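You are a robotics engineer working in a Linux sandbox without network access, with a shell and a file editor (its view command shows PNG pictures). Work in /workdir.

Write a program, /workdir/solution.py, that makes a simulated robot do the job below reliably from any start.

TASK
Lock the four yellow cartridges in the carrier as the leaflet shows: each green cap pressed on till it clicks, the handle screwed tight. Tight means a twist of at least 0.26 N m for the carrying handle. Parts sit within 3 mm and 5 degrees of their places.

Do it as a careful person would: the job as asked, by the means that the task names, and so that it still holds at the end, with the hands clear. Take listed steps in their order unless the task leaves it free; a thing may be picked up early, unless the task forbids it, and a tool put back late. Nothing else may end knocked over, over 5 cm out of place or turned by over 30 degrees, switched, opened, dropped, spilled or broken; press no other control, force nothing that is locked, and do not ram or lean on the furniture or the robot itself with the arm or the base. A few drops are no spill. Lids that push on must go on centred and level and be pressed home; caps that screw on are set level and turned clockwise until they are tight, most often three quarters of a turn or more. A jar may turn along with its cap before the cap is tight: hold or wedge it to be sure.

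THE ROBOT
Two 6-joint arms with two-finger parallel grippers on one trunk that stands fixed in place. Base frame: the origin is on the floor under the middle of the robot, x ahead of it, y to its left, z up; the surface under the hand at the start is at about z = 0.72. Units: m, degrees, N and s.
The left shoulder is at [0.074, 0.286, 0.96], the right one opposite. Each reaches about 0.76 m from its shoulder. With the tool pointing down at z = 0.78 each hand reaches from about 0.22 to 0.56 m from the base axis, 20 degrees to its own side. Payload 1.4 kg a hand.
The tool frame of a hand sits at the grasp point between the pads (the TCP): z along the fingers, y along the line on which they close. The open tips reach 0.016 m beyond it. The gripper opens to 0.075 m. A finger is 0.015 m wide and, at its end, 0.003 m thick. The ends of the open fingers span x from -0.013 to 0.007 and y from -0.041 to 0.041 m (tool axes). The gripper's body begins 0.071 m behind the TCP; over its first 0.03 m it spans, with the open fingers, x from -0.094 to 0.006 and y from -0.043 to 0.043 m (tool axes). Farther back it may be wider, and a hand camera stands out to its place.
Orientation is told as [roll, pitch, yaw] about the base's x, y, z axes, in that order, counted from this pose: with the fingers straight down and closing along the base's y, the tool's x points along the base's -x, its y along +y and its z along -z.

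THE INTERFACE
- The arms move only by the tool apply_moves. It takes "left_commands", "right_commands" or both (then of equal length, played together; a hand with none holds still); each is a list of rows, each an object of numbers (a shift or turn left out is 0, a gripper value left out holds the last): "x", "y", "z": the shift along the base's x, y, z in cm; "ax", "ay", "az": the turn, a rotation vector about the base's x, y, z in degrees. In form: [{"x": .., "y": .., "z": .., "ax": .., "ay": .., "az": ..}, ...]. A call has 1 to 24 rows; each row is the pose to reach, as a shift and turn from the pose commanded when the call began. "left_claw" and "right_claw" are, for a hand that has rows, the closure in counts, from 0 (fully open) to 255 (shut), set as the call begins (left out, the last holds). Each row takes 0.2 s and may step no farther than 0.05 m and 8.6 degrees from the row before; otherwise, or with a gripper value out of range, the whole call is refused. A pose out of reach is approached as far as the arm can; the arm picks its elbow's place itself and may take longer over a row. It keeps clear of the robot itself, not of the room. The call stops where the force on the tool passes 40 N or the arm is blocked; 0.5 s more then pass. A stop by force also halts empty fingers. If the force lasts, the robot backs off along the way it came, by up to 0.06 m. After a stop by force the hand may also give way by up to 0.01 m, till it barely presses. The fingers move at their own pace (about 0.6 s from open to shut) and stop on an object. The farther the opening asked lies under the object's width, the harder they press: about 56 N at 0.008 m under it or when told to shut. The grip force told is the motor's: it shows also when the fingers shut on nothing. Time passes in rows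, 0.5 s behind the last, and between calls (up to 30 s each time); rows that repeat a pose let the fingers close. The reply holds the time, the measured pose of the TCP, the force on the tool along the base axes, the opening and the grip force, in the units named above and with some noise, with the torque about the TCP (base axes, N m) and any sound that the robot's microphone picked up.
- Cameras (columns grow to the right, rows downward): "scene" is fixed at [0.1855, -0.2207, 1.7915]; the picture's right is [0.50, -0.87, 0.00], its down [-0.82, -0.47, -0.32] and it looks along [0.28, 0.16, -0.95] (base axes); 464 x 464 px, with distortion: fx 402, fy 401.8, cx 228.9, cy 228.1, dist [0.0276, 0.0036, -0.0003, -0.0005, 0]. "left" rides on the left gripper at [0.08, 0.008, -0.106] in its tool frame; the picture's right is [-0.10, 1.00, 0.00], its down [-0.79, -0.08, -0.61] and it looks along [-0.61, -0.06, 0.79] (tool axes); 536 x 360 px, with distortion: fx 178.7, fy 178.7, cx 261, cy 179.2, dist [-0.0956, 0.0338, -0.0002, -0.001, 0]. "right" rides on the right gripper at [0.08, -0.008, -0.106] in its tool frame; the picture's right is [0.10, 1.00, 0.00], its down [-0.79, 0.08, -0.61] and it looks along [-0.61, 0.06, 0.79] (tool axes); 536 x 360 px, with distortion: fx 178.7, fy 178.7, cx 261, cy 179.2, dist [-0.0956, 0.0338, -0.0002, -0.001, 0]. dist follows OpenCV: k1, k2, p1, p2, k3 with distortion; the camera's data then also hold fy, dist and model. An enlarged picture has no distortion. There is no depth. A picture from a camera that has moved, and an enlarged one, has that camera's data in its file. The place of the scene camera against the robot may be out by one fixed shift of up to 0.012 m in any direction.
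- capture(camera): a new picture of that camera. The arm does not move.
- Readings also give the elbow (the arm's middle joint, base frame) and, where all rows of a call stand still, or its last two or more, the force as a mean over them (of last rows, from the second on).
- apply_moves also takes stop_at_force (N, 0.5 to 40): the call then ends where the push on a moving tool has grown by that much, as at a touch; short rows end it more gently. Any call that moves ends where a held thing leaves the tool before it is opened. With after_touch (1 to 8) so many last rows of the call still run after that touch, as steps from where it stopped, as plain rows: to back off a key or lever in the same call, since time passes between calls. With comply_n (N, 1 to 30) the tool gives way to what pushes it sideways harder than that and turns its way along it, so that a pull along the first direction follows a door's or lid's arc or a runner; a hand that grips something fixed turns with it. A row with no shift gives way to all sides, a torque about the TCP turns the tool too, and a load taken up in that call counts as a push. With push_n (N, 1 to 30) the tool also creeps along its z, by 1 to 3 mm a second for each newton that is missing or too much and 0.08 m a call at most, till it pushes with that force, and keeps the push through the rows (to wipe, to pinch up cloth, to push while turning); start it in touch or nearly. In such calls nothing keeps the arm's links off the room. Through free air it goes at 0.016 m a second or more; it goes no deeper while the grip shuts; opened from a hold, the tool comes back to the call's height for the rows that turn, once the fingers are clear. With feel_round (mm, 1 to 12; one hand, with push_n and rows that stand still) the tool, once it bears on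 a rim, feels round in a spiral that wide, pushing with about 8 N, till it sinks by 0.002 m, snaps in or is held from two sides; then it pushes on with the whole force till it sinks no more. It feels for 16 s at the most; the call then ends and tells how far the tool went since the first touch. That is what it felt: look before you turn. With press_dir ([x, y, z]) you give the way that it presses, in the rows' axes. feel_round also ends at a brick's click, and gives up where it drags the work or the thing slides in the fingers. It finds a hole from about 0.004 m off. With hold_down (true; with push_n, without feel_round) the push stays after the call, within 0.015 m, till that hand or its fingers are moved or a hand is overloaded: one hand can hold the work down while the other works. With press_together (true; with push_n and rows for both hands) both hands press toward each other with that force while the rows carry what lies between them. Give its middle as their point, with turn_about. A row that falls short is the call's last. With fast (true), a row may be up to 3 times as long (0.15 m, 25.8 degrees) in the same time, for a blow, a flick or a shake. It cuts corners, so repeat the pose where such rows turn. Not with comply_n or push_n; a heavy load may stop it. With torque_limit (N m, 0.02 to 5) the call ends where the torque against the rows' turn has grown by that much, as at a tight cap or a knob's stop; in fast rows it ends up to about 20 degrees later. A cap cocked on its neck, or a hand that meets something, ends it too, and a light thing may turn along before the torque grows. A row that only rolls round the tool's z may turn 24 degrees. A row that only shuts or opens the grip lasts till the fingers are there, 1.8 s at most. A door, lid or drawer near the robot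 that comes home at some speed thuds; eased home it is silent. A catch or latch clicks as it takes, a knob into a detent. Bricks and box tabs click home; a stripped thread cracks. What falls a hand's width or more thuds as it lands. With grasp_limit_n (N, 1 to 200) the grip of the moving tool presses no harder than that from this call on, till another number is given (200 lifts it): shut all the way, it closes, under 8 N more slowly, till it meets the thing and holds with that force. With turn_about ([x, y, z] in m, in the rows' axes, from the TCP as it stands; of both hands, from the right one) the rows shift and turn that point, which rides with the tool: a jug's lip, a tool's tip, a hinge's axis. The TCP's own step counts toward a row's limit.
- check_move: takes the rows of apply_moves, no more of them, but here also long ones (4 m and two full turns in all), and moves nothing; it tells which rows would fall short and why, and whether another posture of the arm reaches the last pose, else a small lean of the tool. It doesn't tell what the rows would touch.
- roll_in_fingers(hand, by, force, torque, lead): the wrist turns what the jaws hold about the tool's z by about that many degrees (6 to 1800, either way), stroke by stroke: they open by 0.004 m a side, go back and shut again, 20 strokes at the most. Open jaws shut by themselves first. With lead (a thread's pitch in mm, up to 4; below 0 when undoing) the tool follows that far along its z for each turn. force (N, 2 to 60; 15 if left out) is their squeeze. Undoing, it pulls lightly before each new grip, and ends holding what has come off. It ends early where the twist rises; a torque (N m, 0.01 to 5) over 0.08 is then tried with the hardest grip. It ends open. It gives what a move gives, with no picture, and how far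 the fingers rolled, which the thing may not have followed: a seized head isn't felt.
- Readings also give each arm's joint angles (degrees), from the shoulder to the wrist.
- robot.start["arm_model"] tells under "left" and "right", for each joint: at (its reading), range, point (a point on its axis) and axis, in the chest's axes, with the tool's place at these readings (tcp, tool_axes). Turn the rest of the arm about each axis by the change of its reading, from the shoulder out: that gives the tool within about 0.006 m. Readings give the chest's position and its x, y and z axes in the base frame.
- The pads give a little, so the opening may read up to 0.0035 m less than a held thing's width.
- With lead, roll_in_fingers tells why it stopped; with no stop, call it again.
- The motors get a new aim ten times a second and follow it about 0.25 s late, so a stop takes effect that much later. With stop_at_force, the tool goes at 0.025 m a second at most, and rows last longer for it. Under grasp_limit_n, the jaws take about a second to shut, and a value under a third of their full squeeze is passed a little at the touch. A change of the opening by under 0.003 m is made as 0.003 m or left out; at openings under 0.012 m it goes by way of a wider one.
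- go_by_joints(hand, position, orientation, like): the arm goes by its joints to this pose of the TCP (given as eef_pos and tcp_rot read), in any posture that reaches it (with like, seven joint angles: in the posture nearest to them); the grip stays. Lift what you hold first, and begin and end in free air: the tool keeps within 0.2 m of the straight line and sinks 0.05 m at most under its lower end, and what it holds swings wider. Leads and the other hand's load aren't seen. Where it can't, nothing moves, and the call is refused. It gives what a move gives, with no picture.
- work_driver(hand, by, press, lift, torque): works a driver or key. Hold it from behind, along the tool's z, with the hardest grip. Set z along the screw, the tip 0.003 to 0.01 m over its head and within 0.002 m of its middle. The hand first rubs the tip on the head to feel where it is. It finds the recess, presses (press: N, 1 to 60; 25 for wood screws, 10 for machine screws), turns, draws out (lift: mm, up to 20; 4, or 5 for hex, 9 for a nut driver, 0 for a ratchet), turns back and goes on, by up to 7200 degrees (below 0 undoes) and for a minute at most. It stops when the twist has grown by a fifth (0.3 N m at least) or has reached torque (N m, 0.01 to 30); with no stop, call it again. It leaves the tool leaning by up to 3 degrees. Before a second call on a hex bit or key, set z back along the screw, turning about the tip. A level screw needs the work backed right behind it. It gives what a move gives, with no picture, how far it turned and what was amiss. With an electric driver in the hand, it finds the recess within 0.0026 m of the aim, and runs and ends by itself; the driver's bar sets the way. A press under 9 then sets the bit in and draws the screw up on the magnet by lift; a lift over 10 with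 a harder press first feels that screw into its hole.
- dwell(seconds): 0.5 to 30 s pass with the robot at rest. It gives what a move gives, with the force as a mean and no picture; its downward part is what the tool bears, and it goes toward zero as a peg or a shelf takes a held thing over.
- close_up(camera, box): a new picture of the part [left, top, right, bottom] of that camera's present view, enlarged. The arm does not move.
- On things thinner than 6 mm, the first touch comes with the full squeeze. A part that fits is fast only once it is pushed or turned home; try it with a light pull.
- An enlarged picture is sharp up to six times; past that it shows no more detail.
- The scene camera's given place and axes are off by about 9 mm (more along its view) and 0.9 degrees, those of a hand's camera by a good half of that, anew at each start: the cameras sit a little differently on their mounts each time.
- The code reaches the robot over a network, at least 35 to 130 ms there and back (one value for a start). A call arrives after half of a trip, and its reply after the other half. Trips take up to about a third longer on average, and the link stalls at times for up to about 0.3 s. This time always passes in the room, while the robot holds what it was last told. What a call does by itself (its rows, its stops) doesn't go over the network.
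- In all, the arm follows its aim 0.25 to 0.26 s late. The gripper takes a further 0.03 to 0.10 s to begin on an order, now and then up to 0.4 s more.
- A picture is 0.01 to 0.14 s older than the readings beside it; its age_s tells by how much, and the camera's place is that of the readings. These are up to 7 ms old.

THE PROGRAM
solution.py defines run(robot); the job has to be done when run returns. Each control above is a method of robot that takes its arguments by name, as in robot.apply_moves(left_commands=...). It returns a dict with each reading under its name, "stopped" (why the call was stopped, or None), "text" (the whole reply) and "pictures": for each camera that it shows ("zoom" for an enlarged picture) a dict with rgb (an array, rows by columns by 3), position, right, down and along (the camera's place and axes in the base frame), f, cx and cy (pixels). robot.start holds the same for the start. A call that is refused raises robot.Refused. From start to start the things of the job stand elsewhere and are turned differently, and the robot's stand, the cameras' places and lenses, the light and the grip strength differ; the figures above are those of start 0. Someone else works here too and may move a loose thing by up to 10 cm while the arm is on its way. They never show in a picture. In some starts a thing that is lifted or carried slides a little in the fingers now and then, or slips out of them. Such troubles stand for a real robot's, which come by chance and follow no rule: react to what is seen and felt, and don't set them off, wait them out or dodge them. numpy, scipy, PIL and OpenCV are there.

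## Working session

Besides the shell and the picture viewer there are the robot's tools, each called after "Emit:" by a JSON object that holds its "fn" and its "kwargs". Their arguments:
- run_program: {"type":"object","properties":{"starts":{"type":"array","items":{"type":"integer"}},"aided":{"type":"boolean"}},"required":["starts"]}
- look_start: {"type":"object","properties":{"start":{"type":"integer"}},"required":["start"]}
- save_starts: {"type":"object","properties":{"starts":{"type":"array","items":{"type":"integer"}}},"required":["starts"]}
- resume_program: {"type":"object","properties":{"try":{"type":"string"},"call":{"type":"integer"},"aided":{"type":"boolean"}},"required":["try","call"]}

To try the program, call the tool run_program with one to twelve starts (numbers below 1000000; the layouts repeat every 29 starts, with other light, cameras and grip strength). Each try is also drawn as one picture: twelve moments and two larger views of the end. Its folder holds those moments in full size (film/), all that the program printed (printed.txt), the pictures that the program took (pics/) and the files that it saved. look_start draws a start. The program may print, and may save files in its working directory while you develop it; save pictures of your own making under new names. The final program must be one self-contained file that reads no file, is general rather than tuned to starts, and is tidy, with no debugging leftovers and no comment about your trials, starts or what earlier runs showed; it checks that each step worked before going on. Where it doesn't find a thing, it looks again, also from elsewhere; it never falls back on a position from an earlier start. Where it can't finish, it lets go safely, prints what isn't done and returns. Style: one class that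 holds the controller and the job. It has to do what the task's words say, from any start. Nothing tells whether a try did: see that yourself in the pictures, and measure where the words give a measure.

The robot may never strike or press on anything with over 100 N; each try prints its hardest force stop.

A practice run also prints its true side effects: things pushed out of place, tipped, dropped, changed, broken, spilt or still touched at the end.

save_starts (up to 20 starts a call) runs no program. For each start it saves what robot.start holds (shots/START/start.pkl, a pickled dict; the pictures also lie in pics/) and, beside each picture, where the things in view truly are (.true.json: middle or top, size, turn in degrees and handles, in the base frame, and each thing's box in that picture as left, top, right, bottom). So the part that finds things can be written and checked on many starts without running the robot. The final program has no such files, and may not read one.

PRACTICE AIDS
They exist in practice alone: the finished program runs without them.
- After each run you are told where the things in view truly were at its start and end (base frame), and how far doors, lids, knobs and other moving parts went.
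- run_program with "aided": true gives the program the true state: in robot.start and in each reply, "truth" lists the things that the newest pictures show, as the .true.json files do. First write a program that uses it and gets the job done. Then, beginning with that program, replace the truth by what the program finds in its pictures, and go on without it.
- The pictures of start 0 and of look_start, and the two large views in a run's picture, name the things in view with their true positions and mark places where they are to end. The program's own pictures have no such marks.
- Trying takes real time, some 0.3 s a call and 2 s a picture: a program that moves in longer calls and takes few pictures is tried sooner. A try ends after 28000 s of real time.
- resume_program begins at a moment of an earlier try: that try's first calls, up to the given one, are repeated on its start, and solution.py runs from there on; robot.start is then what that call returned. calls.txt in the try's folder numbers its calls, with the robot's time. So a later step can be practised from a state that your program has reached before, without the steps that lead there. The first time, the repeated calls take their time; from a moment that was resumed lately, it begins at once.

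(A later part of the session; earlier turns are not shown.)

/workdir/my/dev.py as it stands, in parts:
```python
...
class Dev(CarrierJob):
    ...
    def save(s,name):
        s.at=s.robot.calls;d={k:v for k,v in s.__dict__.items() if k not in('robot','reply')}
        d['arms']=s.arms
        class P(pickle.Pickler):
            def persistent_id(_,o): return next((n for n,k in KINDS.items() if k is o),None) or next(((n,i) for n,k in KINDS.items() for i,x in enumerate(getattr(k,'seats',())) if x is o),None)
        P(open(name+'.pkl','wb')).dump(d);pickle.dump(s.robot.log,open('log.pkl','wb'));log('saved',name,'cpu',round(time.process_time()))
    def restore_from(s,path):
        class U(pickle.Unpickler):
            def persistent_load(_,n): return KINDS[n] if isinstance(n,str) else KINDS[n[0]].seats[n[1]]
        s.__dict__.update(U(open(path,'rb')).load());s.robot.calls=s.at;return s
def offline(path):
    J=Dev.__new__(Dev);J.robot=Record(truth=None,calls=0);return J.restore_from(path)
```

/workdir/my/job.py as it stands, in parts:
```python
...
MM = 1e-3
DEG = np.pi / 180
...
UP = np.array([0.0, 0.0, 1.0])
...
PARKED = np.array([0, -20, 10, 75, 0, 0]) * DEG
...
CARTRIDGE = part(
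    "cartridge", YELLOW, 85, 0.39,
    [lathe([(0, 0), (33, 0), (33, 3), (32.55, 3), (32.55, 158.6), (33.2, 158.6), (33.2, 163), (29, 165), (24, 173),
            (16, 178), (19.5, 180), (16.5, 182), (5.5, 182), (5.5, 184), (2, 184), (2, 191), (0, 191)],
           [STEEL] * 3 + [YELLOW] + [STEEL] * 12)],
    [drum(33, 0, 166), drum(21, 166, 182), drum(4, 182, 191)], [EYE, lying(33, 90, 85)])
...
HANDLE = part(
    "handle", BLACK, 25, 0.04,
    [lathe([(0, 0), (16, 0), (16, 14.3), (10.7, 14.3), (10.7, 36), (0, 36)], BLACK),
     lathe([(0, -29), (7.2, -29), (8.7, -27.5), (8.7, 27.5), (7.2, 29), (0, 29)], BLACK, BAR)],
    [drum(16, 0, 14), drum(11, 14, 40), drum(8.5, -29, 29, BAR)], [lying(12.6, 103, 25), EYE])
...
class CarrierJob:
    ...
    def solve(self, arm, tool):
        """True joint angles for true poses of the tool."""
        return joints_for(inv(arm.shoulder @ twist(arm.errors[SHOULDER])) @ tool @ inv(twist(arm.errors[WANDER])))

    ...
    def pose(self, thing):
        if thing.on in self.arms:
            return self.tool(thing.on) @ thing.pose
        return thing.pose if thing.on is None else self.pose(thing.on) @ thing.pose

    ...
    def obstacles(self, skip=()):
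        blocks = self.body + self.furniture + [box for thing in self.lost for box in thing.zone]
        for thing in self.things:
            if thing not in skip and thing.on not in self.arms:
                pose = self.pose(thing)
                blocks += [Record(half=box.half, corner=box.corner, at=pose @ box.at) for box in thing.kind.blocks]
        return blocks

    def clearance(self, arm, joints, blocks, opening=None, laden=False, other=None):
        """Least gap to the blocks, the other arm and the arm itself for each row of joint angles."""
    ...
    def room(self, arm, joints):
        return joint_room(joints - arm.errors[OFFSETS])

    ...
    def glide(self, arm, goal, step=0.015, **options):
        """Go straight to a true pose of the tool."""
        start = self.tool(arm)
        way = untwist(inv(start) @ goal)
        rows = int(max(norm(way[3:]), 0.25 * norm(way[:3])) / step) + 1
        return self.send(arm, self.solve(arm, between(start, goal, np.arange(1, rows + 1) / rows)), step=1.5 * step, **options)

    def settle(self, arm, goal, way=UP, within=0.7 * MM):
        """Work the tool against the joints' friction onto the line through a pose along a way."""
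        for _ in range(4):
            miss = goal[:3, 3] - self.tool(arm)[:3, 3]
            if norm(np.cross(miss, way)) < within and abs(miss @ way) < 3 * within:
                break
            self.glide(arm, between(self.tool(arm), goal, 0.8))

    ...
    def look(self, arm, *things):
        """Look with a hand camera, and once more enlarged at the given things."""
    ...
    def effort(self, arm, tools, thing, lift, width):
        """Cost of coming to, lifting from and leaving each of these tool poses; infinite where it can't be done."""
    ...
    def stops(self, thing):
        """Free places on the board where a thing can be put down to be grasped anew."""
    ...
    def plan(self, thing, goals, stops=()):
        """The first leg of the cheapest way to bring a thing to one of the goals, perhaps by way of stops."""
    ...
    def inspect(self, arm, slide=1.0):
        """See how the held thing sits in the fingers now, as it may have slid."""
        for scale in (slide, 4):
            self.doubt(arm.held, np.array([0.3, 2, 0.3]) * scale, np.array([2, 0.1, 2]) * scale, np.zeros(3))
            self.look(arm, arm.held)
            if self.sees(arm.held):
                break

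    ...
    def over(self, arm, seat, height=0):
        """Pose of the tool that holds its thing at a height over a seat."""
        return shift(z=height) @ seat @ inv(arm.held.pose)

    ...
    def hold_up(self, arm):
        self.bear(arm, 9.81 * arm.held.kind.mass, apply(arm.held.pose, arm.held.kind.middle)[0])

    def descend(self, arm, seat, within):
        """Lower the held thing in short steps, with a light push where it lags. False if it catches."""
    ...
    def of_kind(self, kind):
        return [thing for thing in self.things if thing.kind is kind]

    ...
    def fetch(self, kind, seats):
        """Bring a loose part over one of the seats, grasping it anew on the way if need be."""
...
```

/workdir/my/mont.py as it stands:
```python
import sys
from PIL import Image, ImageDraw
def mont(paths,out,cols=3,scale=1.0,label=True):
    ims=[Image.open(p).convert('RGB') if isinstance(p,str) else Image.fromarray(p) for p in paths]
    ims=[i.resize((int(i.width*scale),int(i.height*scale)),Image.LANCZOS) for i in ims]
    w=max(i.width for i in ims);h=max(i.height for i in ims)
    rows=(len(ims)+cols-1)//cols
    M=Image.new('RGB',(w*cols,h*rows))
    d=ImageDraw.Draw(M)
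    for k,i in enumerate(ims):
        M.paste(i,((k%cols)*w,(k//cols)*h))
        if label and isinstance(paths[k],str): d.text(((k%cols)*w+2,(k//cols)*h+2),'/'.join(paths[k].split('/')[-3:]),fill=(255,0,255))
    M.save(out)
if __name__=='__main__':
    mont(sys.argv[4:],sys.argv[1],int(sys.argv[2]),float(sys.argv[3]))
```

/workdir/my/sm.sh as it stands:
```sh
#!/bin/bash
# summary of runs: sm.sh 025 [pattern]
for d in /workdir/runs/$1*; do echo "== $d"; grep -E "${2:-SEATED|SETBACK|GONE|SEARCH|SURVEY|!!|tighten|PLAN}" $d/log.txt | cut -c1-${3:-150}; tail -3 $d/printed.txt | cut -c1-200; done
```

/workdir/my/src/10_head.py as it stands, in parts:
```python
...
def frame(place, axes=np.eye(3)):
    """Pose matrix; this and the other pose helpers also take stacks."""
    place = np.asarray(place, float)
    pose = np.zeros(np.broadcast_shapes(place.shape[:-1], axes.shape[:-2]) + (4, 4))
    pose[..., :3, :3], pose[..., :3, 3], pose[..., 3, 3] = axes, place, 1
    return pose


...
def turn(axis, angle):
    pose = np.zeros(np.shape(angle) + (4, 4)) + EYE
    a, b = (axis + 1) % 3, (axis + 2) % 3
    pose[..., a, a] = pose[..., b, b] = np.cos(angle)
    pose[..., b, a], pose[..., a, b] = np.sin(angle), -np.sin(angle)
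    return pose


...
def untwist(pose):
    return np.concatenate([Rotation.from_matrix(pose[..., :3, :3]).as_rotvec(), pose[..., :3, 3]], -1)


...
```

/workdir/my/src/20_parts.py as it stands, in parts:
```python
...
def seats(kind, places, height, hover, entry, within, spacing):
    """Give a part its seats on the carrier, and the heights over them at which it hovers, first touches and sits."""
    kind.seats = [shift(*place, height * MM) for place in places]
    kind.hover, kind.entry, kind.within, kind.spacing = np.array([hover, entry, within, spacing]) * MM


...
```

Emit:
{"fn": "run_program", "kwargs": {"starts": [7,8], "aided": true}}

```text
start 7: the program ran to its end; ended at 1156 s after 956 calls; force stops 0; side effects: ca handle is still touched; picture: runs/025_start7/film.png
truly, at the start (base frame, m): yellow gas cartridge middle [0.514, 0.243, 0.83], turned 177.0 degrees; yellow gas cartridge middle [0.341, 0.273, 0.83], turned 8.0 degrees; yellow gas cartridge middle [0.469, 0.35, 0.83], turned -122.0 degrees; yellow gas cartridge middle [0.313, 0.054, 0.83], turned -16.0 degrees; yoke plate middle [0.485, -0.365, 0.76], turned -90.0 degrees; carrying handle middle [0.322, -0.185, 0.748], turned 170.0 degrees; green stem cap middle [0.309, -0.104, 0.744], turned 107.0 degrees; green stem cap middle [0.289, -0.25, 0.744], turned -54.0 degrees; green stem cap middle [0.509, -0.228, 0.744], turned 155.0 degrees; green stem cap middle [0.568, -0.182, 0.744], turned 51.0 degrees; carrier base middle [0.455, -0.03, 0.843], turned -90.0 degrees; cartridge board middle [0.435, -0.03, 0.733], turned -90.0 degrees
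truly, at the end (base frame, m): yellow gas cartridge middle [0.488, 0.002, 0.838], turned 127.0 degrees; yellow gas cartridge middle [0.4, -0.07, 0.838], turned 65.0 degrees; yellow gas cartridge middle [0.408, 0.009, 0.838], turned -137.0 degrees; yellow gas cartridge middle [0.481, -0.078, 0.838], turned 17.0 degrees; yoke plate middle [0.445, -0.034, 0.928], turned -94.0 degrees; carrying handle middle [0.302, -0.298, 1.054], turned 94.0 degrees; green stem cap middle [0.408, 0.009, 0.933], turned 91.0 degrees; green stem cap middle [0.481, -0.078, 0.933], turned -90.0 degrees; green stem cap middle [0.4, -0.07, 0.933], turned -167.0 degrees; green stem cap middle [0.488, 0.002, 0.933], turned 67.0 degrees; carrier base middle [0.444, -0.034, 0.843], turned -95.0 degrees
Setback: the cartridge doesn't go into its seat
Setback: the cartridge doesn't go into its seat
Setback: the cartridge slipped out of the fingers
Setback: the cartridge doesn't go into its seat
Setback: no place to set the handle down
Setback: no place to set the handle down
Setback: no place to set the handle down
Setback: no place to set the handle down
Setback: no place to set the handle down
Setback: no place to set the handle down
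Setback: no place to set the handle down
Setback: no place to set the handle down
Setback: no place to set the handle down
Setback: no place to set the handle down
Setback: no place to set the handle down
Setback: no place to set the handle down
Not done: 1 x handle not fitted, handle not tight

start 8: the program ran to its end; ended at 1037 s after 896 calls; force stops 0; side effects: ca can is still touched; picture: runs/025_start8/film.png
truly, at the start (base frame, m): yellow gas cartridge middle [0.39, 0.202, 0.83], turned 152.0 degrees; yellow gas cartridge middle [0.467, 0.336, 0.83], turned 179.0 degrees; yellow gas cartridge middle [0.207, 0.139, 0.83], turned 110.0 degrees; yellow gas cartridge middle [0.289, 0.365, 0.83], turned 122.0 degrees; yoke plate middle [0.385, -0.315, 0.76], turned -90.0 degrees; carrying handle middle [0.476, -0.166, 0.748], turned 178.0 degrees; green stem cap middle [0.27, -0.16, 0.744], turned 38.0 degrees; green stem cap middle [0.355, -0.205, 0.744], turned 145.0 degrees; green stem cap middle [0.396, -0.094, 0.744], turned -126.0 degrees; green stem cap middle [0.179, -0.263, 0.744], turned -92.0 degrees; carrier base middle [0.355, 0.02, 0.843], turned -90.0 degrees; cartridge board middle [0.335, 0.02, 0.733], turned -90.0 degrees; carrier leaflet middle [0.68, -0.171, 0.853], turned -81.0 degrees
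truly, at the end (base frame, m): yellow gas cartridge middle [0.246, -0.314, 0.982], turned 162.0 degrees; yellow gas cartridge middle [0.25, 0.089, 0.83], turned 161.0 degrees; yellow gas cartridge middle [0.39, 0.002, 0.84], turned 155.0 degrees; yellow gas cartridge middle [0.289, 0.365, 0.83], turned 122.0 degrees; yoke plate middle [0.385, -0.315, 0.76], turned -90.0 degrees; carrying handle middle [0.476, -0.166, 0.748], turned 178.0 degrees; green stem cap middle [0.27, -0.16, 0.744], turned 38.0 degrees; green stem cap middle [0.355, -0.205, 0.744], turned 145.0 degrees; green stem cap middle [0.415, -0.132, 0.744], turned -126.0 degrees; green stem cap middle [0.179, -0.263, 0.744], turned -92.0 degrees; carrier base middle [0.369, -0.049, 0.843], turned -64.0 degrees; cartridge board middle [0.335, 0.02, 0.733], turned -90.0 degrees
Setback: the cartridge doesn't go into its seat
Setback: the cartridge doesn't go into its seat
Setback: the cartridge doesn't go into its seat
Setback: the cartridge didn't stay in its seat
Setback: the cartridge doesn't go into its seat
Setback: no place to set the cartridge down
Setback: no place to set the cartridge down
Setback: no place to set the cartridge down
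Setback: no place to set the cartridge down
Setback: no place to set the cartridge down
Setback: no place to set the cartridge down
Setback: no place to set the cartridge down
Setback: no place to set the cartridge down
Setback: no place to set the cartridge down
Setback: no place to set the cartridge down
Setback: no place to set the cartridge down
Not done: 2 x cartridge not fitted, 1 x yoke plate not fitted, 4 x cap not fitted, 1 x handle not fitted, handle not tight
```

```bash
cd /workdir/my; ./sm.sh 025_start7 | grep -v "no place" | head -50; grep -n "" /workdir/runs/025_start7/log.txt | sed -n 3,45p | cut -c1-170
```

```text
== /workdir/runs/025_start7
SURVEY []
#28 t62 PLAN cartridge at[307.   45.4 820.4] right cost 0.5 w65 tilt 20 -> seat[488.4 -79.6 742.2] lean 0
#175 t232 SETBACK the cartridge doesn't go into its seat
#191 t249 PLAN cartridge at[ 420.  -199.8  821.2] right cost 0.7 w65 tilt 40 -> seat[479.  -89.1 742.4] lean 0
#222 t283 SEATED cartridge err[-0.2  0.9 -0.1] true[ 38.  -43.    7.5] tilt 0.0/0 yaw 21.0
#222 t283 PLAN cartridge at[464.8 341.2 820.3] left cost 0.8 w65 tilt 40 -> seat[483.4 -10.1 742.3] lean 0
#248 t326 PLAN cartridge at[507.5 234.  820.3] left cost 1.0 w65 tilt 50 -> seat[482.2  -9.2 742.2] lean 0
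#291 t376 SEATED cartridge err[ 0.7  0.2 -0.2] true[41.  38.   7.5] tilt 0.1/0 yaw 130.0
#291 t376 PLAN cartridge at[402.1 139.1 820.6] left cost 0.1 w65 tilt 40 -> seat[401.7  -4.5 742.3] lean 0
#443 t554 SETBACK the cartridge doesn't go into its seat
#458 t572 PLAN cartridge at[482.1 341.5 820.6] left cost 0.1 w65 tilt 40 -> seat[400.5  -4.8 742.5] lean 0
   !! #471 {'stopped': 'stopped in row 6 (left hand): the held thing left the tool; the commanded pose is now the measured one'}
#471 t586 SETBACK the cartridge slipped out of the fingers
#474 t593 SEARCH lost []
#474 t593 PLAN cartridge at[483.2 349.3 820.1] left cost 0.1 w65 tilt 40 -> seat[400.3  -4.8 742.5] lean 0
#504 t627 SEATED cartridge err[-0.3 -0.4 -0.2] true[-38.   42.    7.5] tilt 0.1/0 yaw -134.0
#504 t627 PLAN cartridge at[332.  264.2 820.2] left cost 1.6 w65 tilt 40 -> seat[397.1 -84.5 742.7] lean 0
#649 t789 SETBACK the cartridge doesn't go into its seat
#665 t812 PLAN cartridge at[422.1 300.8 821.3] left cost 1.4 w65 tilt 40 -> seat[392.7 -81.1 742.7] lean 0
#699 t851 SEATED cartridge err[-0.3 -0.4 -0. ] true[-43.  -36.    7.5] tilt 0.1/0 yaw 65.0
#699 t851 PLAN yoke plate at[ 478.4 -375.9  753.6] right cost 1.0 w30 tilt 25 -> seat[435.6 -43.9 915.2] lean 0
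#740 t896 SEATED yoke plate err[ 1.   1.2 -0. ] true[ -1.  -1. 180.] tilt 0.1/0 yaw -95.0
#740 t896 PLAN cap at[ 501.8 -238.1  743.9] right cost 1.7 w23 tilt 15 -> seat[392.3 -80.1 924.2] lean 0
   !! #768 {'heard': 'snap'}
#773 t936 SEATED cap err[ 0.7 -0.2  0.1] true[-44. -36. 189.] tilt 0.1/0 yaw -167.0
#773 t936 PLAN cap at[ 300.7 -114.6  743.8] left cost 2.1 w23 tilt 20 -> seat[398.8  -0.4 924.1] lean 0
   !! #813 {'stopped': 'stopped in row 2 (left hand): the arm was blocked; the commanded pose is now the measured one', 'heard': 'snap'}
#818 t990 SEATED cap err[-0.6  0.3 -0.1] true[-36.  43. 189.] tilt 0.1/0 yaw 91.0
#818 t990 PLAN cap at[ 281.3 -261.4  743.5] right cost 2.2 w23 tilt 20 -> seat[472.4 -86.1 924.2] lean 0
   !! #864 {'stopped': 'stopped in row 3 (right hand): the arm was blocked; the commanded pose is now the measured one'}
   !! #865 {'stopped': 'stopped in row 19 (right hand): the arm was blocked; the commanded pose is now the measured one', 'heard': 'snap'}
#870 t1052 SEATED cap err[-0.1  1.3  0.1] true[ 37. -44. 189.] tilt 0.1/0 yaw -90.0
#870 t1052 PLAN cap at[ 560.4 -191.7  743.6] right cost 2.4 w23 tilt 30 -> seat[478.7  -6.8 924.1] lean 0
   !! #903 {'heard': 'snap'}
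#908 t1092 SEATED cap err[-1.2  1.2 -0.1] true[ 44.  36. 189.] tilt 0.1/0 yaw 67.0
#908 t1092 PLAN handle at[ 314.7 -195.7  746.7] right cost 12.1 w32 tilt 150 -> stop[307.8 218.9 753.2] lean 103
Not done: 1 x handle not fitted, handle not tight
3:#28 t62 PLAN cartridge at[307.   45.4 820.4] right cost 0.5 w65 tilt 20 -> seat[488.4 -79.6 742.2] lean 0
4:  #32 t80 look cartridge m0.81 err[-0.1  0.2  1. ] true[-142.    84.    -0.5] tilt 0.1/0 yaw -16.0
5:  #36 t83 look cartridge m0.75 err[-0.   0.2  1. ] true[-142.    84.    -0.5] tilt 0.1/0 yaw -16.0
6:  #38 t85 at grasp miss[-0.8  0.8 -1. ]
7:  #42 t89 look cartridge m0.73 err[ 1.   1.3 -0.2] true[-141.    85.    36.5] tilt 0.8/0 yaw -16.0
8:  #45 t96 look cartridge m0.86 err[-0.8  0.4  1.8] true[ 41.  -45.   50.5] tilt 0.8/1 yaw -81.0
9:  #48 t98 look cartridge m0.85 err[-0.2  0.5  2.7] true[ 39.  -42.   36.5] tilt 0.2/0 yaw -81.0
10:   #53 t103 sink at[-0.2  0.9 15.9] lean[-0.2  0.1] F[12.7  7.2  0.1]
11:   #54 t104 sink at[ 0.1  0.2 14.9] lean[-0.2  0.1] F[8.5 5.8 5.4]
12:   #55 t106 sunk at[ 0.2  0.6 15. ] lean[-0.1  0.1] F[-4.2 -3.1  2.1]
13:  #58 t108 look cartridge m0.77 err[-1.3 -0.2  2.8] true[ 42.  -38.   33.5] tilt 0.2/0 yaw -81.0
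14:   #63 t114 sink at[-0.4 -1.1 19.3] lean[-0.2  0.1] F[ 2.3 -0.1 -3.1]
15:   #64 t115 sink at[-0.5 -0.6 16.3] lean[-0.2  0. ] F[ 2.2  1.4 -2.4]
16:   #65 t116 sink at[-0.6 -0.8 15.8] lean[-0.2  0. ] F[ 2.3  1.1 -0.8]
17:   #66 t118 sunk at[ 0.3 -0.2 16.6] lean[-0.2 -0. ] F[4.4 3.  1.6]
18:  #69 t120 look cartridge m0.86 err[-1.7 -0.   2.5] true[ 41.  -38.   32.5] tilt 0.4/0 yaw -81.0
19:   #75 t126 sink at[ 3.8  0.  25.1] lean[-0.7 -0. ] F[ 1.2  0.5 -0.3]
20:   #76 t128 sunk at[ 3.7  1.7 25.7] lean[-0.4  0. ] F[7.2 3.9 4.4]
21:  #79 t130 look cartridge m0.83 err[-1.   0.3  2.7] true[ 43.  -39.   30.5] tilt 0.4/0 yaw -82.0
22:   #85 t136 sink at[-2.3  0.6 16.6] lean[0.2 0.1] F[-4.  -1.9 -4.9]
23:   #86 t137 sink at[-1.7 -0.2 15.4] lean[0.2 0.1] F[8.6 5.4 3.1]
24:   #87 t139 sunk at[-1.1 -1.1 15. ] lean[0.1 0. ] F[-10.3  -5.9   0.3]
25:  #90 t141 look cartridge m0.79 err[-1.2 -0.8  3.1] true[ 41.  -40.   26.5] tilt 0.5/1 yaw -82.0
26:   #96 t147 sink at[-0.1 -1.8 18.8] lean[-0.2  0.2] F[ 4.9  3.7 -0.7]
27:   #97 t148 sink at[-0.7 -0.8 15.8] lean[-0.3  0.2] F[ 6.3  3.8 -0.3]
28:   #98 t150 sink at[-0.8 -0.5 15.5] lean[-0.3  0.2] F[6.5 3.9 0.8]
29:   #99 t152 sunk at[-0.7 -0.3 15.6] lean[-0.4  0.2] F[0.  0.2 2.2]
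30:  #102 t154 look cartridge m0.76 err[-0.8  0.1  2.6] true[ 40.  -39.   33.5] tilt 0.4/0 yaw -82.0
31:   #107 t159 sink at[ 0.1 -0.  19. ] lean[-0.1 -0.2] F[-1.9 -0.3 -2.6]
32:   #108 t160 sink at[ 0.6  0.1 14.8] lean[-0.1 -0.2] F[-0.1  1.   0.4]
33:   #109 t161 sink at[ 1. -0. 15.] lean[-0.3 -0.2] F[4.  2.7 2.9]
34:   #110 t163 sunk at[ 1.2  1.4 15.6] lean[-0.3 -0.2] F[7.6 3.4 5.4]
35:  #113 t166 look cartridge m0.80 err[-1.5  0.4  3. ] true[ 41.  -41.   29.5] tilt 0.1/0 yaw -82.0
36:   #119 t171 sink at[ 1.1  0.6 24.7] lean[-0.3 -0. ] F[5.5 3.3 2.5]
37:   #120 t173 sunk at[ 1.8  0.3 24.8] lean[-0.3 -0. ] F[-3.2 -2.2  1.9]
38:  #123 t175 look cartridge m0.78 err[-0.7  1.2  2.9] true[ 40.  -42.   31.5] tilt 0.2/0 yaw -83.0
39:   #125 t178 sink at[ 0.2 -1.9 15.6] lean[-0.   0.2] F[ 2.3  1.1 -1.5]
40:   #126 t179 sink at[ 0.8 -1.4 15. ] lean[-0.1  0.2] F[6.5 3.5 3.2]
41:   #127 t181 sunk at[ 1.2 -1.5 15.1] lean[-0.3  0. ] F[-1.1 -0.3  2.4]
42:  #130 t183 look cartridge m0.83 err[-1.   0.4  2.8] true[ 41.  -41.   36.5] tilt 0.4/1 yaw -83.0
43:   #133 t186 sink at[ 0.5 -0.3 22.5] lean[-0.2 -0.1] F[-1.3 -0.4 -3. ]
44:   #134 t188 sink at[ 1.2  0.  21.6] lean[-0.3 -0.1] F[ 9.3  6.9 -0.8]
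45:   #135 t190 sunk at[ 1.3  0.1 16.1] lean[ 0.1 -0.1] F[-0.6  1.3 -0.2]
```

```bash
cd /workdir/my
cat > /workdir/solution.py <<'EOF'
import sys; sys.path.insert(0,'/workdir/my')
from dev import *
def run(robot):
    J=Dev(robot);J.restore_from('/workdir/runs/025_start7/at0028.pkl')
    a,seat,spin=J.fetch(CARTRIDGE,CARTRIDGE.seats[:1]);t=a.held;J.sp=(seat,spin);J.save('hover')
    out=seat[:3,3]*[1,1,0];out/=norm(out)
    def S(off=(0,0,0),tilt=0):
        s=J.carrier.pose@seat@spin
        return frame(s[:3,3]+np.asarray(off)*MM,Rotation.from_rotvec(np.cross(UP,out)*tilt*DEG).as_matrix()@s[:3,:3])
    def at(): return (J.pose(t)-S())[:3,3]*1000
    for e in [(0,0,0),(1.5,0,0),(-1.5,0,0),(0,1.5,0),(0,-1.5,0),(1.5,-1.5,0),(-1.5,1.5,0),(0,0,0)]:
        J.hold_up(a);J.glide(a,J.over(a,S(),0.036),0.005,touching=True);J.inspect(a,0.4)
        s=S(e-2*out,5);J.glide(a,J.over(a,s,0.032),0.004);J.settle(a,J.over(a,s,0.03));p0=at()
        r1=J.descend(a,s,0.009);p1=at()
        r2=r1 or J.descend(a,S(e+2.5*out,5),0.009);p2=at()
        r3=J.descend(a,S(e),0.005) if r2 else None
        print(e,p0,p1,p2,at(),r3,[o['centre'] for o in J.robot.truth if 'base' in o['name']])
    if r3:
        for h in (6,12,17,21):
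            J.hold_up(a);J.glide(a,J.over(a,S(),h*MM),0.003,touching=True);P=[]
            for d in ((4,0,0),(-4,0,0),(0,4,0),(0,-4,0)):
                J.glide(a,J.over(a,S(d),h*MM),0.003,touching=True);P.append(at())
            print(h,*P)
    J.look(a,t);print([o['centre'] for o in J.robot.truth if 'base' in o['name']]);J.save('end')
EOF
```

```text
(no output)
```

Emit:
{"fn": "resume_program", "kwargs": {"try": "025_start7", "call": 28, "aided": true}}

```text
start 7: the program ran to its end; ended at 281 s after 152 calls; force stops 0; side effects: ca can is still touched; picture: runs/026_start7/film.png
truly, at the start (base frame, m): yellow gas cartridge middle [0.514, 0.243, 0.83], turned 177.0 degrees; yellow gas cartridge middle [0.341, 0.273, 0.83], turned 8.0 degrees; yellow gas cartridge middle [0.469, 0.35, 0.83], turned -122.0 degrees; yellow gas cartridge middle [0.313, 0.054, 0.83], turned -16.0 degrees; yoke plate middle [0.485, -0.365, 0.76], turned -90.0 degrees; carrying handle middle [0.322, -0.185, 0.748], turned 170.0 degrees; green stem cap middle [0.309, -0.104, 0.744], turned 107.0 degrees; green stem cap middle [0.289, -0.25, 0.744], turned -54.0 degrees; green stem cap middle [0.509, -0.228, 0.744], turned 155.0 degrees; green stem cap middle [0.568, -0.182, 0.744], turned 51.0 degrees; carrier base middle [0.455, -0.03, 0.843], turned -90.0 degrees; cartridge board middle [0.435, -0.03, 0.733], turned -90.0 degrees
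truly, at the end (base frame, m): yellow gas cartridge middle [0.514, 0.243, 0.83], turned 177.0 degrees; yellow gas cartridge middle [0.341, 0.273, 0.83], turned 8.0 degrees; yellow gas cartridge middle [0.469, 0.35, 0.83], turned -122.0 degrees; yellow gas cartridge middle [0.497, -0.07, 0.86], turned -86.0 degrees; yoke plate middle [0.485, -0.365, 0.76], turned -90.0 degrees; carrying handle middle [0.322, -0.185, 0.748], turned 170.0 degrees; green stem cap middle [0.309, -0.104, 0.744], turned 107.0 degrees; green stem cap middle [0.289, -0.25, 0.744], turned -54.0 degrees; green stem cap middle [0.509, -0.228, 0.744], turned 155.0 degrees; green stem cap middle [0.568, -0.182, 0.744], turned 51.0 degrees; carrier base middle [0.455, -0.03, 0.843], turned -90.0 degrees; cartridge board middle [0.435, -0.03, 0.733], turned -90.0 degrees; carrier leaflet middle [0.808, -0.247, 0.853], turned -82.0 degrees
(0, 0, 0) [-1.7  0.9 28.7] [-0.6 -0.2  5.2] [-0.6 -0.2  5.2] [-0.6 -0.2  3.1] True [[0.455, -0.03, 0.843]]
(1.5, 0, 0) [-0.7  1.6 28.9] [0.1 0.4 5.2] [0.1 0.4 5.2] [-0.7  0.4  2.4] True [[0.455, -0.03, 0.843]]
(-1.5, 0, 0) [-3.1  0.9 29.6] [-3.2  2.2 23.5] [ 0.3 -0.8  5.1] [0.3 0.3 2.4] True [[0.455, -0.03, 0.843]]
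(0, 1.5, 0) [-1.6  2.6 30.4] [-3.   2.4 22.8] [-0.2 -0.6  5.4] [-0.7  0.6  2.3] True [[0.455, -0.03, 0.843]]
(0, -1.5, 0) [-2.1 -1.1 30.8] [-0.9  0.6  5.2] [-0.9  0.6  5.2] [-0.3 -0.4  2.6] True [[0.455, -0.03, 0.843]]
(1.5, -1.5, 0) [ 0.  -0.  30.6] [-1.3  0.6  6.2] [-1.3  0.6  6.2] [-0.2 -0.5  2.6] True [[0.455, -0.03, 0.843]]
(-1.5, 1.5, 0) [-3.8  2.4 30.5] [-2.5  2.9 23. ] [ 0.  -0.6  6.4] [-0.6  1.7  3.3] True [[0.455, -0.03, 0.843]]
(0, 0, 0) [-3.6  0.4 27.2] [-0.2 -0.2  6.1] [-0.2 -0.2  6.1] [-0.4  1.5  4.3] True [[0.455, -0.03, 0.843]]
6 [ 0.5 -1.   9.7] [-1.7  0.8  4.1] [-1.2  2.6  9.8] [-0.2 -1.8  5.1]
12 [ 0.5 -0.5 15.2] [-1.   0.1 12.1] [-0.8  2.1 16.1] [-0.3 -1.8 11.4]
17 [ 0.5  0.1 21.1] [-1.7  1.  16.4] [-0.4  1.8 21.1] [-0.2 -1.6 16. ]
21 [ 5.3  2.4 25.9] [ 1.7  1.9 24.9] [ 2.3  3.1 25.3] [ 3.9  0.9 25.1]
[[0.455, -0.03, 0.843]]
```

```bash
cd /workdir/my; awk '/PLAN yoke/{f=1} f' /workdir/runs/025_start7/log.txt | grep -v "press" | cut -c1-135 | head -75
```

```text
#699 t851 PLAN yoke plate at[ 478.4 -375.9  753.6] right cost 1.0 w30 tilt 25 -> seat[435.6 -43.9 915.2] lean 0
  #704 t860 look yoke plate m0.98 err[ 0.9 -0.5  0.5] true[  41. -331.   12.] tilt 0.3/0 yaw -90.0
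  #710 t865 look yoke plate m0.99 err[1.7 0.4 0.5] true[  41. -331.   12.] tilt 0.3/0 yaw -90.0
  #712 t867 at grasp miss[0.  0.1 0.5]
  #716 t870 look yoke plate m0.99 err[1.4 0.9 0.7] true[  42. -331.   46.] tilt 0.5/0 yaw -90.0
  #719 t876 look yoke plate m0.94 err[-0.5  0.8 -0.9] true[  1.   0. 236.] tilt 0.5/1 yaw -95.0 BAD carrier 0.19/6
  #722 t878 look yoke plate m0.95 err[-0.6  0.4 -0.4] true[  0.  -2. 225.] tilt 0.4/0 yaw -95.0
   #728 t884 sink at[-0.6 -0.5 31.4] lean[-0.  0.] F[9.2 6.5 4. ]
   #729 t885 sink at[-0.8 -0.6 24.1] lean[-0.  0.] F[-0.7 -0.5 -1. ]
   #730 t886 sink at[-0.3 -1.  19.6] lean[-0.1 -0. ] F[2.5 2.5 0. ]
   #731 t887 sink at[ 0.6 -1.7 15.6] lean[-0.1 -0. ] F[0.3 2.6 1.8]
   #732 t888 sink at[ 0.3  0.2 11.7] lean[-0.2 -0.2] F[1.8 0.7 0.3]
   #733 t890 sink at[-0.5 -0.8  6.2] lean[-0.1 -0. ] F[1.8 1.9 0.5]
   #734 t891 sink at[-0.2 -0.1  0.9] lean[-0.2 -0.1] F[1.5 1.2 0.3]
   #735 t892 sunk at[-0.6 -0.8  0.9] lean[0.1 0.4] F[2.1 1.5 2.7]
  #740 t896 look yoke plate m0.80 err[-0.3  1.2  0.2] true[ -1.  -1. 180.] tilt 0.2/0 yaw -95.0
#740 t896 SEATED yoke plate err[ 1.   1.2 -0. ] true[ -1.  -1. 180.] tilt 0.1/0 yaw -95.0
saved at0740 cpu 84
#740 t896 PLAN cap at[ 501.8 -238.1  743.9] right cost 1.7 w23 tilt 15 -> seat[392.3 -80.1 924.2] lean 0
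  #743 t906 look cap m0.98 err[ 0.9 -0.1 -0.3] true[  65. -194.    0.] tilt 0.1/0 yaw 155.0
  #747 t909 look cap m1.00 err[ 0.7 -0.3 -0.3] true[  65. -194.    0.] tilt 0.1/0 yaw 155.0
  #749 t911 at grasp miss[ 0.5  0.4 -0.1]
  #753 t915 look cap m1.00 err[-0.1  0.5  0.8] true[  67. -196.   34.] tilt 0.7/1 yaw 159.0
  #756 t920 look cap m0.98 err[-0.9 -0.4  2.1] true[-41. -40. 218.] tilt 3.0/2 yaw -171.0
  #759 t922 look cap m0.93 err[-1.4 -0.5  2.3] true[-41. -36. 204.] tilt 1.7/3 yaw -171.0
   #762 t926 sink at[-2.3 -0.   5.8] lean[ 0.1 -0. ] F[2.8 1.8 0.9]
   #763 t927 sink at[-2.3 -0.9  3.4] lean[-0.1  0. ] F[ 0.7 -0.2  1.9]
   #764 t928 sunk at[-2.4 -1.2  3.4] lean[-0.1  0.1] F[-2.3 -1.6  0.6]
   !! #768 {'heard': 'snap'}
  #773 t936 look cap m0.62 err[-0.1  0.1  1. ] true[-44. -36. 189.] tilt 1.1/0 yaw -167.0
#773 t936 SEATED cap err[ 0.7 -0.2  0.1] true[-44. -36. 189.] tilt 0.1/0 yaw -167.0
saved at0773 cpu 93
#773 t936 PLAN cap at[ 300.7 -114.6  743.8] left cost 2.1 w23 tilt 20 -> seat[398.8  -0.4 924.1] lean 0
  #778 t950 look cap m1.00 err[ 0.4 -1.  -0.4] true[-135.  -70.    0.] tilt 0.1/0 yaw 107.0 BAD handle 0.16/62
  #783 t954 look cap m1.00 err[ 0.3 -0.7 -0.4] true[-135.  -70.    0.] tilt 0.1/0 yaw 107.0 BAD handle 0.36/80
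  #787 t958 at grasp miss[-0.4 -0.4 -0.6]
  #791 t961 look cap m0.98 err[0.7 0.3 1. ] true[-137.  -66.   34.] tilt 2.9/1 yaw 107.0
  #794 t966 look cap m0.71 err[0.4 2.6 1.5] true[-36.  39. 217.] tilt 0.8/3 yaw 92.0
  #797 t968 look cap m0.89 err[0.7 3.9 2.4] true[-38.  40. 203.] tilt 0.9/3 yaw 92.0
   #800 t972 sink at[-0.1 -1.6  7.1] lean[-0.3  0.3] F[ 6.  -2.9  2.5]
   #801 t973 sink at[ 0.8 -0.9  6.1] lean[-0.7  0.6] F[ 2.8 -2.   3.4]
   #802 t974 sunk at[-1.8  1.5  4.6] lean[ 0.2 -0. ] F[-3.6  2.3 -1.2]
   #803 t976 sink at[-0.1 -0.8  2.6] lean[-0.5  0.5] F[ 2.9 -1.6  2.3]
   #804 t977 sunk at[-0.3  0.1  2.7] lean[-0.4  0.5] F[-1.3  1.   1.2]
   !! #813 {'stopped': 'stopped in row 2 (left hand): the arm was blocked; the commanded pose is now the measured one', 'heard': 'snap'
  #818 t990 look cap m0.83 err[-0.3  1.8  1.2] true[-36.  43. 189.] tilt 0.2/0 yaw 91.0
#818 t990 SEATED cap err[-0.6  0.3 -0.1] true[-36.  43. 189.] tilt 0.1/0 yaw 91.0
saved at0818 cpu 100
#818 t990 PLAN cap at[ 281.3 -261.4  743.5] right cost 2.2 w23 tilt 20 -> seat[472.4 -86.1 924.2] lean 0
  #823 t1002 look cap m0.92 err[ 0.8 -0.6 -0.6] true[-155. -216.    0.] tilt 0.1/0 yaw -54.0 BAD handle 0.14/43
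  #828 t1005 look cap m0.98 err[ 0.6 -1.4 -0.6] true[-155. -216.    0.] tilt 0.1/0 yaw -54.0 BAD handle 0.41/46
  #831 t1008 at grasp miss[ 0.   0.4 -0.1]
  #835 t1011 look cap m0.98 err[ 0.1 -3.   2. ] true[-156. -216.   38.] tilt 3.3/1 yaw -54.0 BAD handle 0.44/39
  #838 t1016 look cap m0.95 err[-1.9  0.4  1.1] true[ 38. -42. 215.] tilt 0.1/4 yaw -84.0
  #841 t1018 look cap m1.00 err[-2.8 -0.5  1.5] true[ 38. -42. 206.] tilt 0.7/3 yaw -84.0
   #846 t1023 sink at[ 1.4 -0.5  6. ] lean[-0.6  0.2] F[7.9 4.3 3.8]
   #847 t1024 sink at[1.  0.7 5.7] lean[-1.3 -0.2] F[7.5 4.2 4.1]
   #848 t1026 sunk at[-3.5 -2.1  3.8] lean[0.2 0.6] F[-2.  -1.8  0.7]
  #851 t1027 look cap m0.74 err[-3.8 -1.   1.7] true[ 41. -42. 212.] tilt 0.4/5 yaw -88.0
   #854 t1031 sink at[-1.4 -0.9  6.2] lean[0.  0.2] F[-4.8 -3.1 -2.4]
   #855 t1032 sink at[0.1 0.1 3. ] lean[-0.4 -0.1] F[2.  1.2 3. ]
   #856 t1034 sunk at[ 0.1 -0.4  3.1] lean[-0.3 -0.1] F[-2.1 -1.1  1.6]
   !! #864 {'stopped': 'stopped in row 3 (right hand): the arm was blocked; the commanded pose is now the measured one'}
   !! #865 {'stopped': 'stopped in row 19 (right hand): the arm was blocked; the commanded pose is now the measured one', 'heard': 'sna
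  #870 t1052 look cap m0.90 err[-0.7  1.1  0.4] true[ 37. -44. 189.] tilt 0.0/0 yaw -90.0
#870 t1052 SEATED cap err[-0.1  1.3  0.1] true[ 37. -44. 189.] tilt 0.1/0 yaw -90.0
saved at0870 cpu 105
#870 t1052 PLAN cap at[ 560.4 -191.7  743.6] right cost 2.4 w23 tilt 30 -> seat[478.7  -6.8 924.1] lean 0
  #874 t1058 look cap m0.97 err[ 1.4  0.  -0.6] true[ 124. -148.    0.] tilt 0.2/0 yaw 51.0
  #881 t1064 look cap m0.69 err[ 1.4  0.9 -0.6] true[ 124. -148.    0.] tilt 0.2/0 yaw 51.0
  #884 t1067 at grasp miss[1.  0.3 0.7]
  #888 t1070 look cap m0.98 err[-1.   1.2  2.5] true[ 122. -149.   30.] tilt 2.5/1 yaw 51.0
  #891 t1076 look cap m1.00 err[-3.5 -0.3  1.3] true[ 48.  36. 219.] tilt 0.8/3 yaw 67.0
  #894 t1078 look cap m0.98 err[-3.   0.   1.2] true[ 47.  36. 210.] tilt 0.1/2 yaw 67.0
   #899 t1083 sink at[-0.1  0.4  5.8] lean[0.2 0.2] F[2.8 1.7 1.4]
```

```bash
cd /workdir/my; grep press /workdir/runs/025_start7/log.txt | cut -c1-100; awk '/PLAN handle/{f=1} f' /workdir/runs/025_start7/log.txt | cut -c1-150 | head -12; grep -B3 -A8 "GONE\|#47[01] " /workdir/runs/025_start7/log.txt | cut -c1-150 | head -40; ./sm.sh 025_start8 | grep -v "no place" | head -24
```

```text
   #765 t929 press at[-1.9 -1.3  3.2] lean[-0.   0.2] F[4.3 2.9 6.3]
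   #766 t930 press at[-2.  -1.1  2.9] lean[0.1 0.3] F[1.6 0.4 9.4]
   #767 t931 press at[-1.6 -1.3  2.5] lean[-0.3  0.4] F[ 3.2  1.9 13.3]
   #768 t932 press at[-2.8 -0.5  1.3] lean[-0.1  0.5] F[ 2.9  1.3 17.7]
   #805 t978 press at[0.1 0.4 2.8] lean[-0.5  0.3] F[ 3.1 -1.2  6.1]
   #806 t979 press at[0.5 0.6 2.4] lean[-0.4  0.1] F[ 1.3 -1.5  8.2]
   #807 t980 press at[0.7 0.5 2.7] lean[-0.5  0.1] F[ 5.1 -4.5 14.6]
   #808 t981 press at[-0.5  0.3  1.7] lean[-0.3  0.2] F[-6.3  2.3 13.9]
   #809 t982 press at[-0.8  0.1  1.4] lean[-0.2  0.1] F[-1.4  0.5 19.2]
   #810 t983 press at[-2.   0.8 -0.2] lean[ 0.1 -0. ] F[ 0.5 -1.5 25.1]
   #811 t984 press at[-2.4  1.2 -5.1] lean[ 0.4 -0.2] F[-3.9  2.8 23.1]
   #812 t985 press at[-2.8  0.6 -6.3] lean[ 0.1 -0.1] F[ 2.  -2.5 33.1]
   #813 t986 press at[ 1.  -6.5  7.2] lean[-1.3  2.5] F[-0.6  0.9  4.7]
   #857 t1035 press at[-0.3 -1.   3.1] lean[0.  0.2] F[4.5 3.4 6.9]
   #858 t1036 press at[-1.6  0.7  2.5] lean[0.1 0.4] F[-5.9 -3.6  6.3]
   #859 t1037 press at[-0.  -1.4  2.3] lean[-0.   0.3] F[ 4.7  3.3 14.9]
   #860 t1038 press at[-1.8  0.4  2.1] lean[0.  0.5] F[ 4.4  1.8 18.8]
   #861 t1040 press at[-0.8 -1.3  1.1] lean[0.2 0.8] F[-3.  -1.2 18.3]
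   #862 t1041 press at[-2.2 -1.2 -1. ] lean[0.4 1.1] F[ 1.7  1.  25.4]
   #863 t1042 press at[-2.3 -1.8 -5.4] lean[0.5 1.2] F[ 2.4  1.  26.9]
   #864 t1044 press at[7.  4.5 9.9] lean[-2.8 -0.8] F[0.8 0.9 2.7]
   #865 t1048 press at[2.2 1.7 9.8] lean[-1.3  0.4] F[1.7 0.8 4.7]
   #902 t1087 press at[-1.9 -1.4  3. ] lean[0.4 0.4] F[3.7 3.3 6.9]
   #903 t1088 press at[-1.8 -1.5  1.5] lean[0.3 0.6] F[1.3 1.4 8.1]
#908 t1092 PLAN handle at[ 314.7 -195.7  746.7] right cost 12.1 w32 tilt 150 -> stop[307.8 218.9 753.2] lean 103
  #912 t1100 look handle m0.69 err[ 0.9  0.3 -1.3] true[-122.  -151.   -11.5] tilt 102.3/103 yaw 170.0
  #916 t1103 look handle m0.58 err[ 1.   0.3 -1.2] true[-122.  -151.   -11.5] tilt 102.4/103 yaw 170.0
  #918 t1106 at grasp miss[ 0.1 -0.6  0.2]
  #922 t1109 look handle m0.54 err[ 1.  -1.2 -1.1] true[-125.  -151.    24.5] tilt 103.3/103 yaw 169.0
#922 t1109 SETBACK no place to set the handle down
  #925 t1113 look handle m0.62 err[ 0.3 -0.3 -1. ] true[-123.  -151.    41.5] tilt 102.8/103 yaw 169.0
#925 t1113 SETBACK no place to set the handle down
  #928 t1116 look handle m0.58 err[ 1.2 -0.4 -0.9] true[-122.  -150.    57.5] tilt 102.7/103 yaw 169.0
#928 t1116 SETBACK no place to set the handle down
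  #931 t1120 look handle m0.51 err[ 0.9 -0.5 -1.1] true[-122.  -148.    74.5] tilt 103.3/103 yaw 169.0
#931 t1120 SETBACK no place to set the handle down
  #461 t575 look cartridge m0.68 err[-2.1 -0.2  0.4] true[ 46.  388.   -0.5] tilt 1.1/0 yaw -103.0
  #467 t580 look cartridge m0.68 err[-1.5 -1.1  0. ] true[ 46.  388.   -0.5] tilt 1.3/0 yaw -103.0
  #469 t582 at grasp miss[ 0.1  0.5 -0.8]
   !! #471 {'stopped': 'stopped in row 6 (left hand): the held thing left the tool; the commanded pose is now the measured one'}
#471 t586 SETBACK the cartridge slipped out of the fingers
  #472 t586 look
#474 t593 SEARCH lost []
#474 t593 PLAN cartridge at[483.2 349.3 820.1] left cost 0.1 w65 tilt 40 -> seat[400.3  -4.8 742.5] lean 0
  #478 t599 look cartridge m0.70 err[-3.1 -0.3  0.6] true[ 51.  390.   -0.5] tilt 0.2/0 yaw -106.0
  #481 t601 look cartridge m0.80 err[-0.4 -0.8  0.5] true[ 51.  390.   -0.5] tilt 0.2/0 yaw -106.0
  #483 t604 at grasp miss[ 0.7  0.4 -0.8]
  #487 t607 look cartridge m0.86 err[-1.3 -0.7 -0.4] true[ 54.  391.   39.5] tilt 1.0/1 yaw -106.0
  #490 t612 look cartridge m0.76 err[-0.8 -0.3  0.9] true[-37.   40.   47.5] tilt 0.7/1 yaw -134.0
== /workdir/runs/025_start8
SURVEY []
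#28 t62 PLAN cartridge at[199.8 132.8 820.5] right cost 0.2 w65 tilt 20 -> seat[388.3  52.8 741.4] lean 0
#66 t115 SEATED cartridge err[ 0.2 -0.2 -0.1] true[40.  40.   7.5] tilt 0.0/0 yaw 130.0
#66 t115 PLAN cartridge at[384.3 195.8 820.3] left cost 0.3 w65 tilt 20 -> seat[387.6 -26.9 741.8] lean 0
#205 t269 SETBACK the cartridge doesn't go into its seat
#220 t288 PLAN cartridge at[400.1 200.7 820.9] left cost 0.5 w65 tilt 20 -> seat[385.  -28.3 742.2] lean 0
#326 t407 SEATED cartridge err[-1.4  0.6  0. ] true[ 41.  -41.    7.5] tilt 0.2/0 yaw 117.0
#326 t407 PLAN cartridge at[460.7 328.3 820.3] left cost 0.1 w65 tilt 30 -> seat[305.9  52.9 742.1] lean 0
#471 t565 SETBACK the cartridge doesn't go into its seat
#486 t582 PLAN cartridge at[420.9 260.6 821. ] left cost 0.1 w65 tilt 30 -> seat[292.6  54.7 742.4] lean 0
#625 t733 SETBACK the cartridge doesn't go into its seat
#640 t752 PLAN cartridge at[420.7 260.7 820.3] left cost 0.2 w65 tilt 30 -> seat[279.5  59.7 742.6] lean 0
#686 t802 GONE cap 0.00/20 err[ 11.4 -32.4  -0.8] true[  14. -203.    0.] tilt 0.4/0 yaw 145.0
#686 t802 GONE cap 0.00/21 err[ 11.1 -31.3  -1.1] true[ -71. -158.    0.] tilt 0.2/0 yaw 38.0
#686 t802 GONE handle 0.00/35 err[ 12.5 -32.9  -2.3] true[ 135.  -164.   -11.5] tilt 100.5/103 yaw 178.0
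#688 t802 GONE cap 0.05/20 err[ 13.2 -55.8  -0.3] true[  15. -200.    0.] tilt 0.0/0 yaw 145.0
#688 t802 GONE cap 0.00/21 err[ 10.  -51.1  -0.3] true[ -70. -155.    0.] tilt 0.0/0 yaw 38.0
#688 t802 GONE handle 0.00/52 err[  49.7 -115.8  -20.4] true[ 136.  -161.   -11.5] tilt 106.4/103 yaw 178.0
#705 t826 GONE cap 0.00/20 err[ 34.  -63.9  -0.3] true[-186. -228.    0.] tilt 0.1/0 yaw -92.0
#706 t826 SETBACK the cartridge didn't stay in its seat
#710 t836 SEARCH lost ['cartridge']
#712 t841 SEARCH lost []
#712 t841 PLAN cartridge at[423.  -67.7 820. ] right cost 0.3 w65 tilt 30 -> seat[280.8 -21.2 742.9] lean 0
```

```bash
cd /workdir/my; grep -n "" /workdir/runs/025_start7/log.txt | sed -n '/#222 t283 PLAN/,/#248 t326 PLAN/p' | cut -c1-150; python3 - <<'EOF'
from dev import *
J=offline('/workdir/runs/025_start7/at0908.pkl');t=J.of_kind(HANDLE)[0]
goals=[Record(pose=J.carrier.pose@s,seat=s,hover=HANDLE.hover,period=1) for s in HANDLE.seats]
p=J.plan(t,goals,J.stops(t));a=p.arm
T=p.goal.pose@turn(Z,np.array([0,np.pi]))@p.grasp
print(p.cost,J.effort(a,T,t,0.03,p.width),J.room(a,J.solve(a,T))/DEG,J.clearance(a,J.solve(a,T),J.obstacles([t]),0.054,other=PARKED)*1000)
print(J.solve(a,T)/DEG)
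K=offline('/workdir/runs/025_start7/end.pkl');b=K.arms[1];d=untwist(b.held.pose@p.grasp);print(d[:3]/DEG,d[3:]*1000)
EOF
python3 -c "
from mont import mont
import inspect;print(inspect.signature(mont))"
```

```text
85:#222 t283 PLAN cartridge at[464.8 341.2 820.3] left cost 0.8 w65 tilt 40 -> seat[483.4 -10.1 742.3] lean 0
86:  #226 t292 look cartridge m0.83 err[1.2 1.9 0.8] true[ 22.  387.   -0.5] tilt 0.2/0 yaw -122.0
87:  #231 t296 look cartridge m0.80 err[1.3 1.5 0.8] true[ 22.  387.   -0.5] tilt 0.2/0 yaw -122.0
88:  #232 t298 at grasp miss[-0.  -0.9 -1. ]
89:  #236 t302 look cartridge m0.88 err[0.1 2.1 0.4] true[ 27.  387.   37.5] tilt 0.5/0 yaw -122.0
90:  #239 t313 look cartridge m0.84 err[0.2 1.3 0.8] true[-43.  183.   35.5] tilt 1.1/1 yaw -132.0
91:   #241 t317 sink at[1.2 0.8 1.4] lean[0.1 0. ] F[ 5.4 -2.5 -2.3]
92:   #242 t318 sink at[ 4.3 -1.1  0.7] lean[-0.3  0.2] F[ 0.9 -0.9  0.9]
93:   #243 t320 sunk at[ 4.1 -1.   1.7] lean[-0.2  0.1] F[ 2.9 -0.8  2.5]
94:  #248 t326 look cartridge m0.81 err[-0.8  1.4  2.3] true[-38.  185.   -0.5] tilt 0.4/0 yaw -133.0
95:#248 t326 PLAN cartridge at[507.5 234.  820.3] left cost 1.0 w65 tilt 50 -> seat[482.2  -9.2 742.2] lean 0
12.122964393243533 [1.4 inf] [ 44.6 -69.1] [  4.2 -77.9]
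[[ 65.6  55.4  -3.3  -8.7  -3.6   4.7]
 [ 67.  110.1 -27.8 -99.   -7.2 178.8]]
[-0.1  1.2  0.2] [-0.1  0.2 -0.9]
(paths, out, cols=3, scale=1.0, label=True)
```

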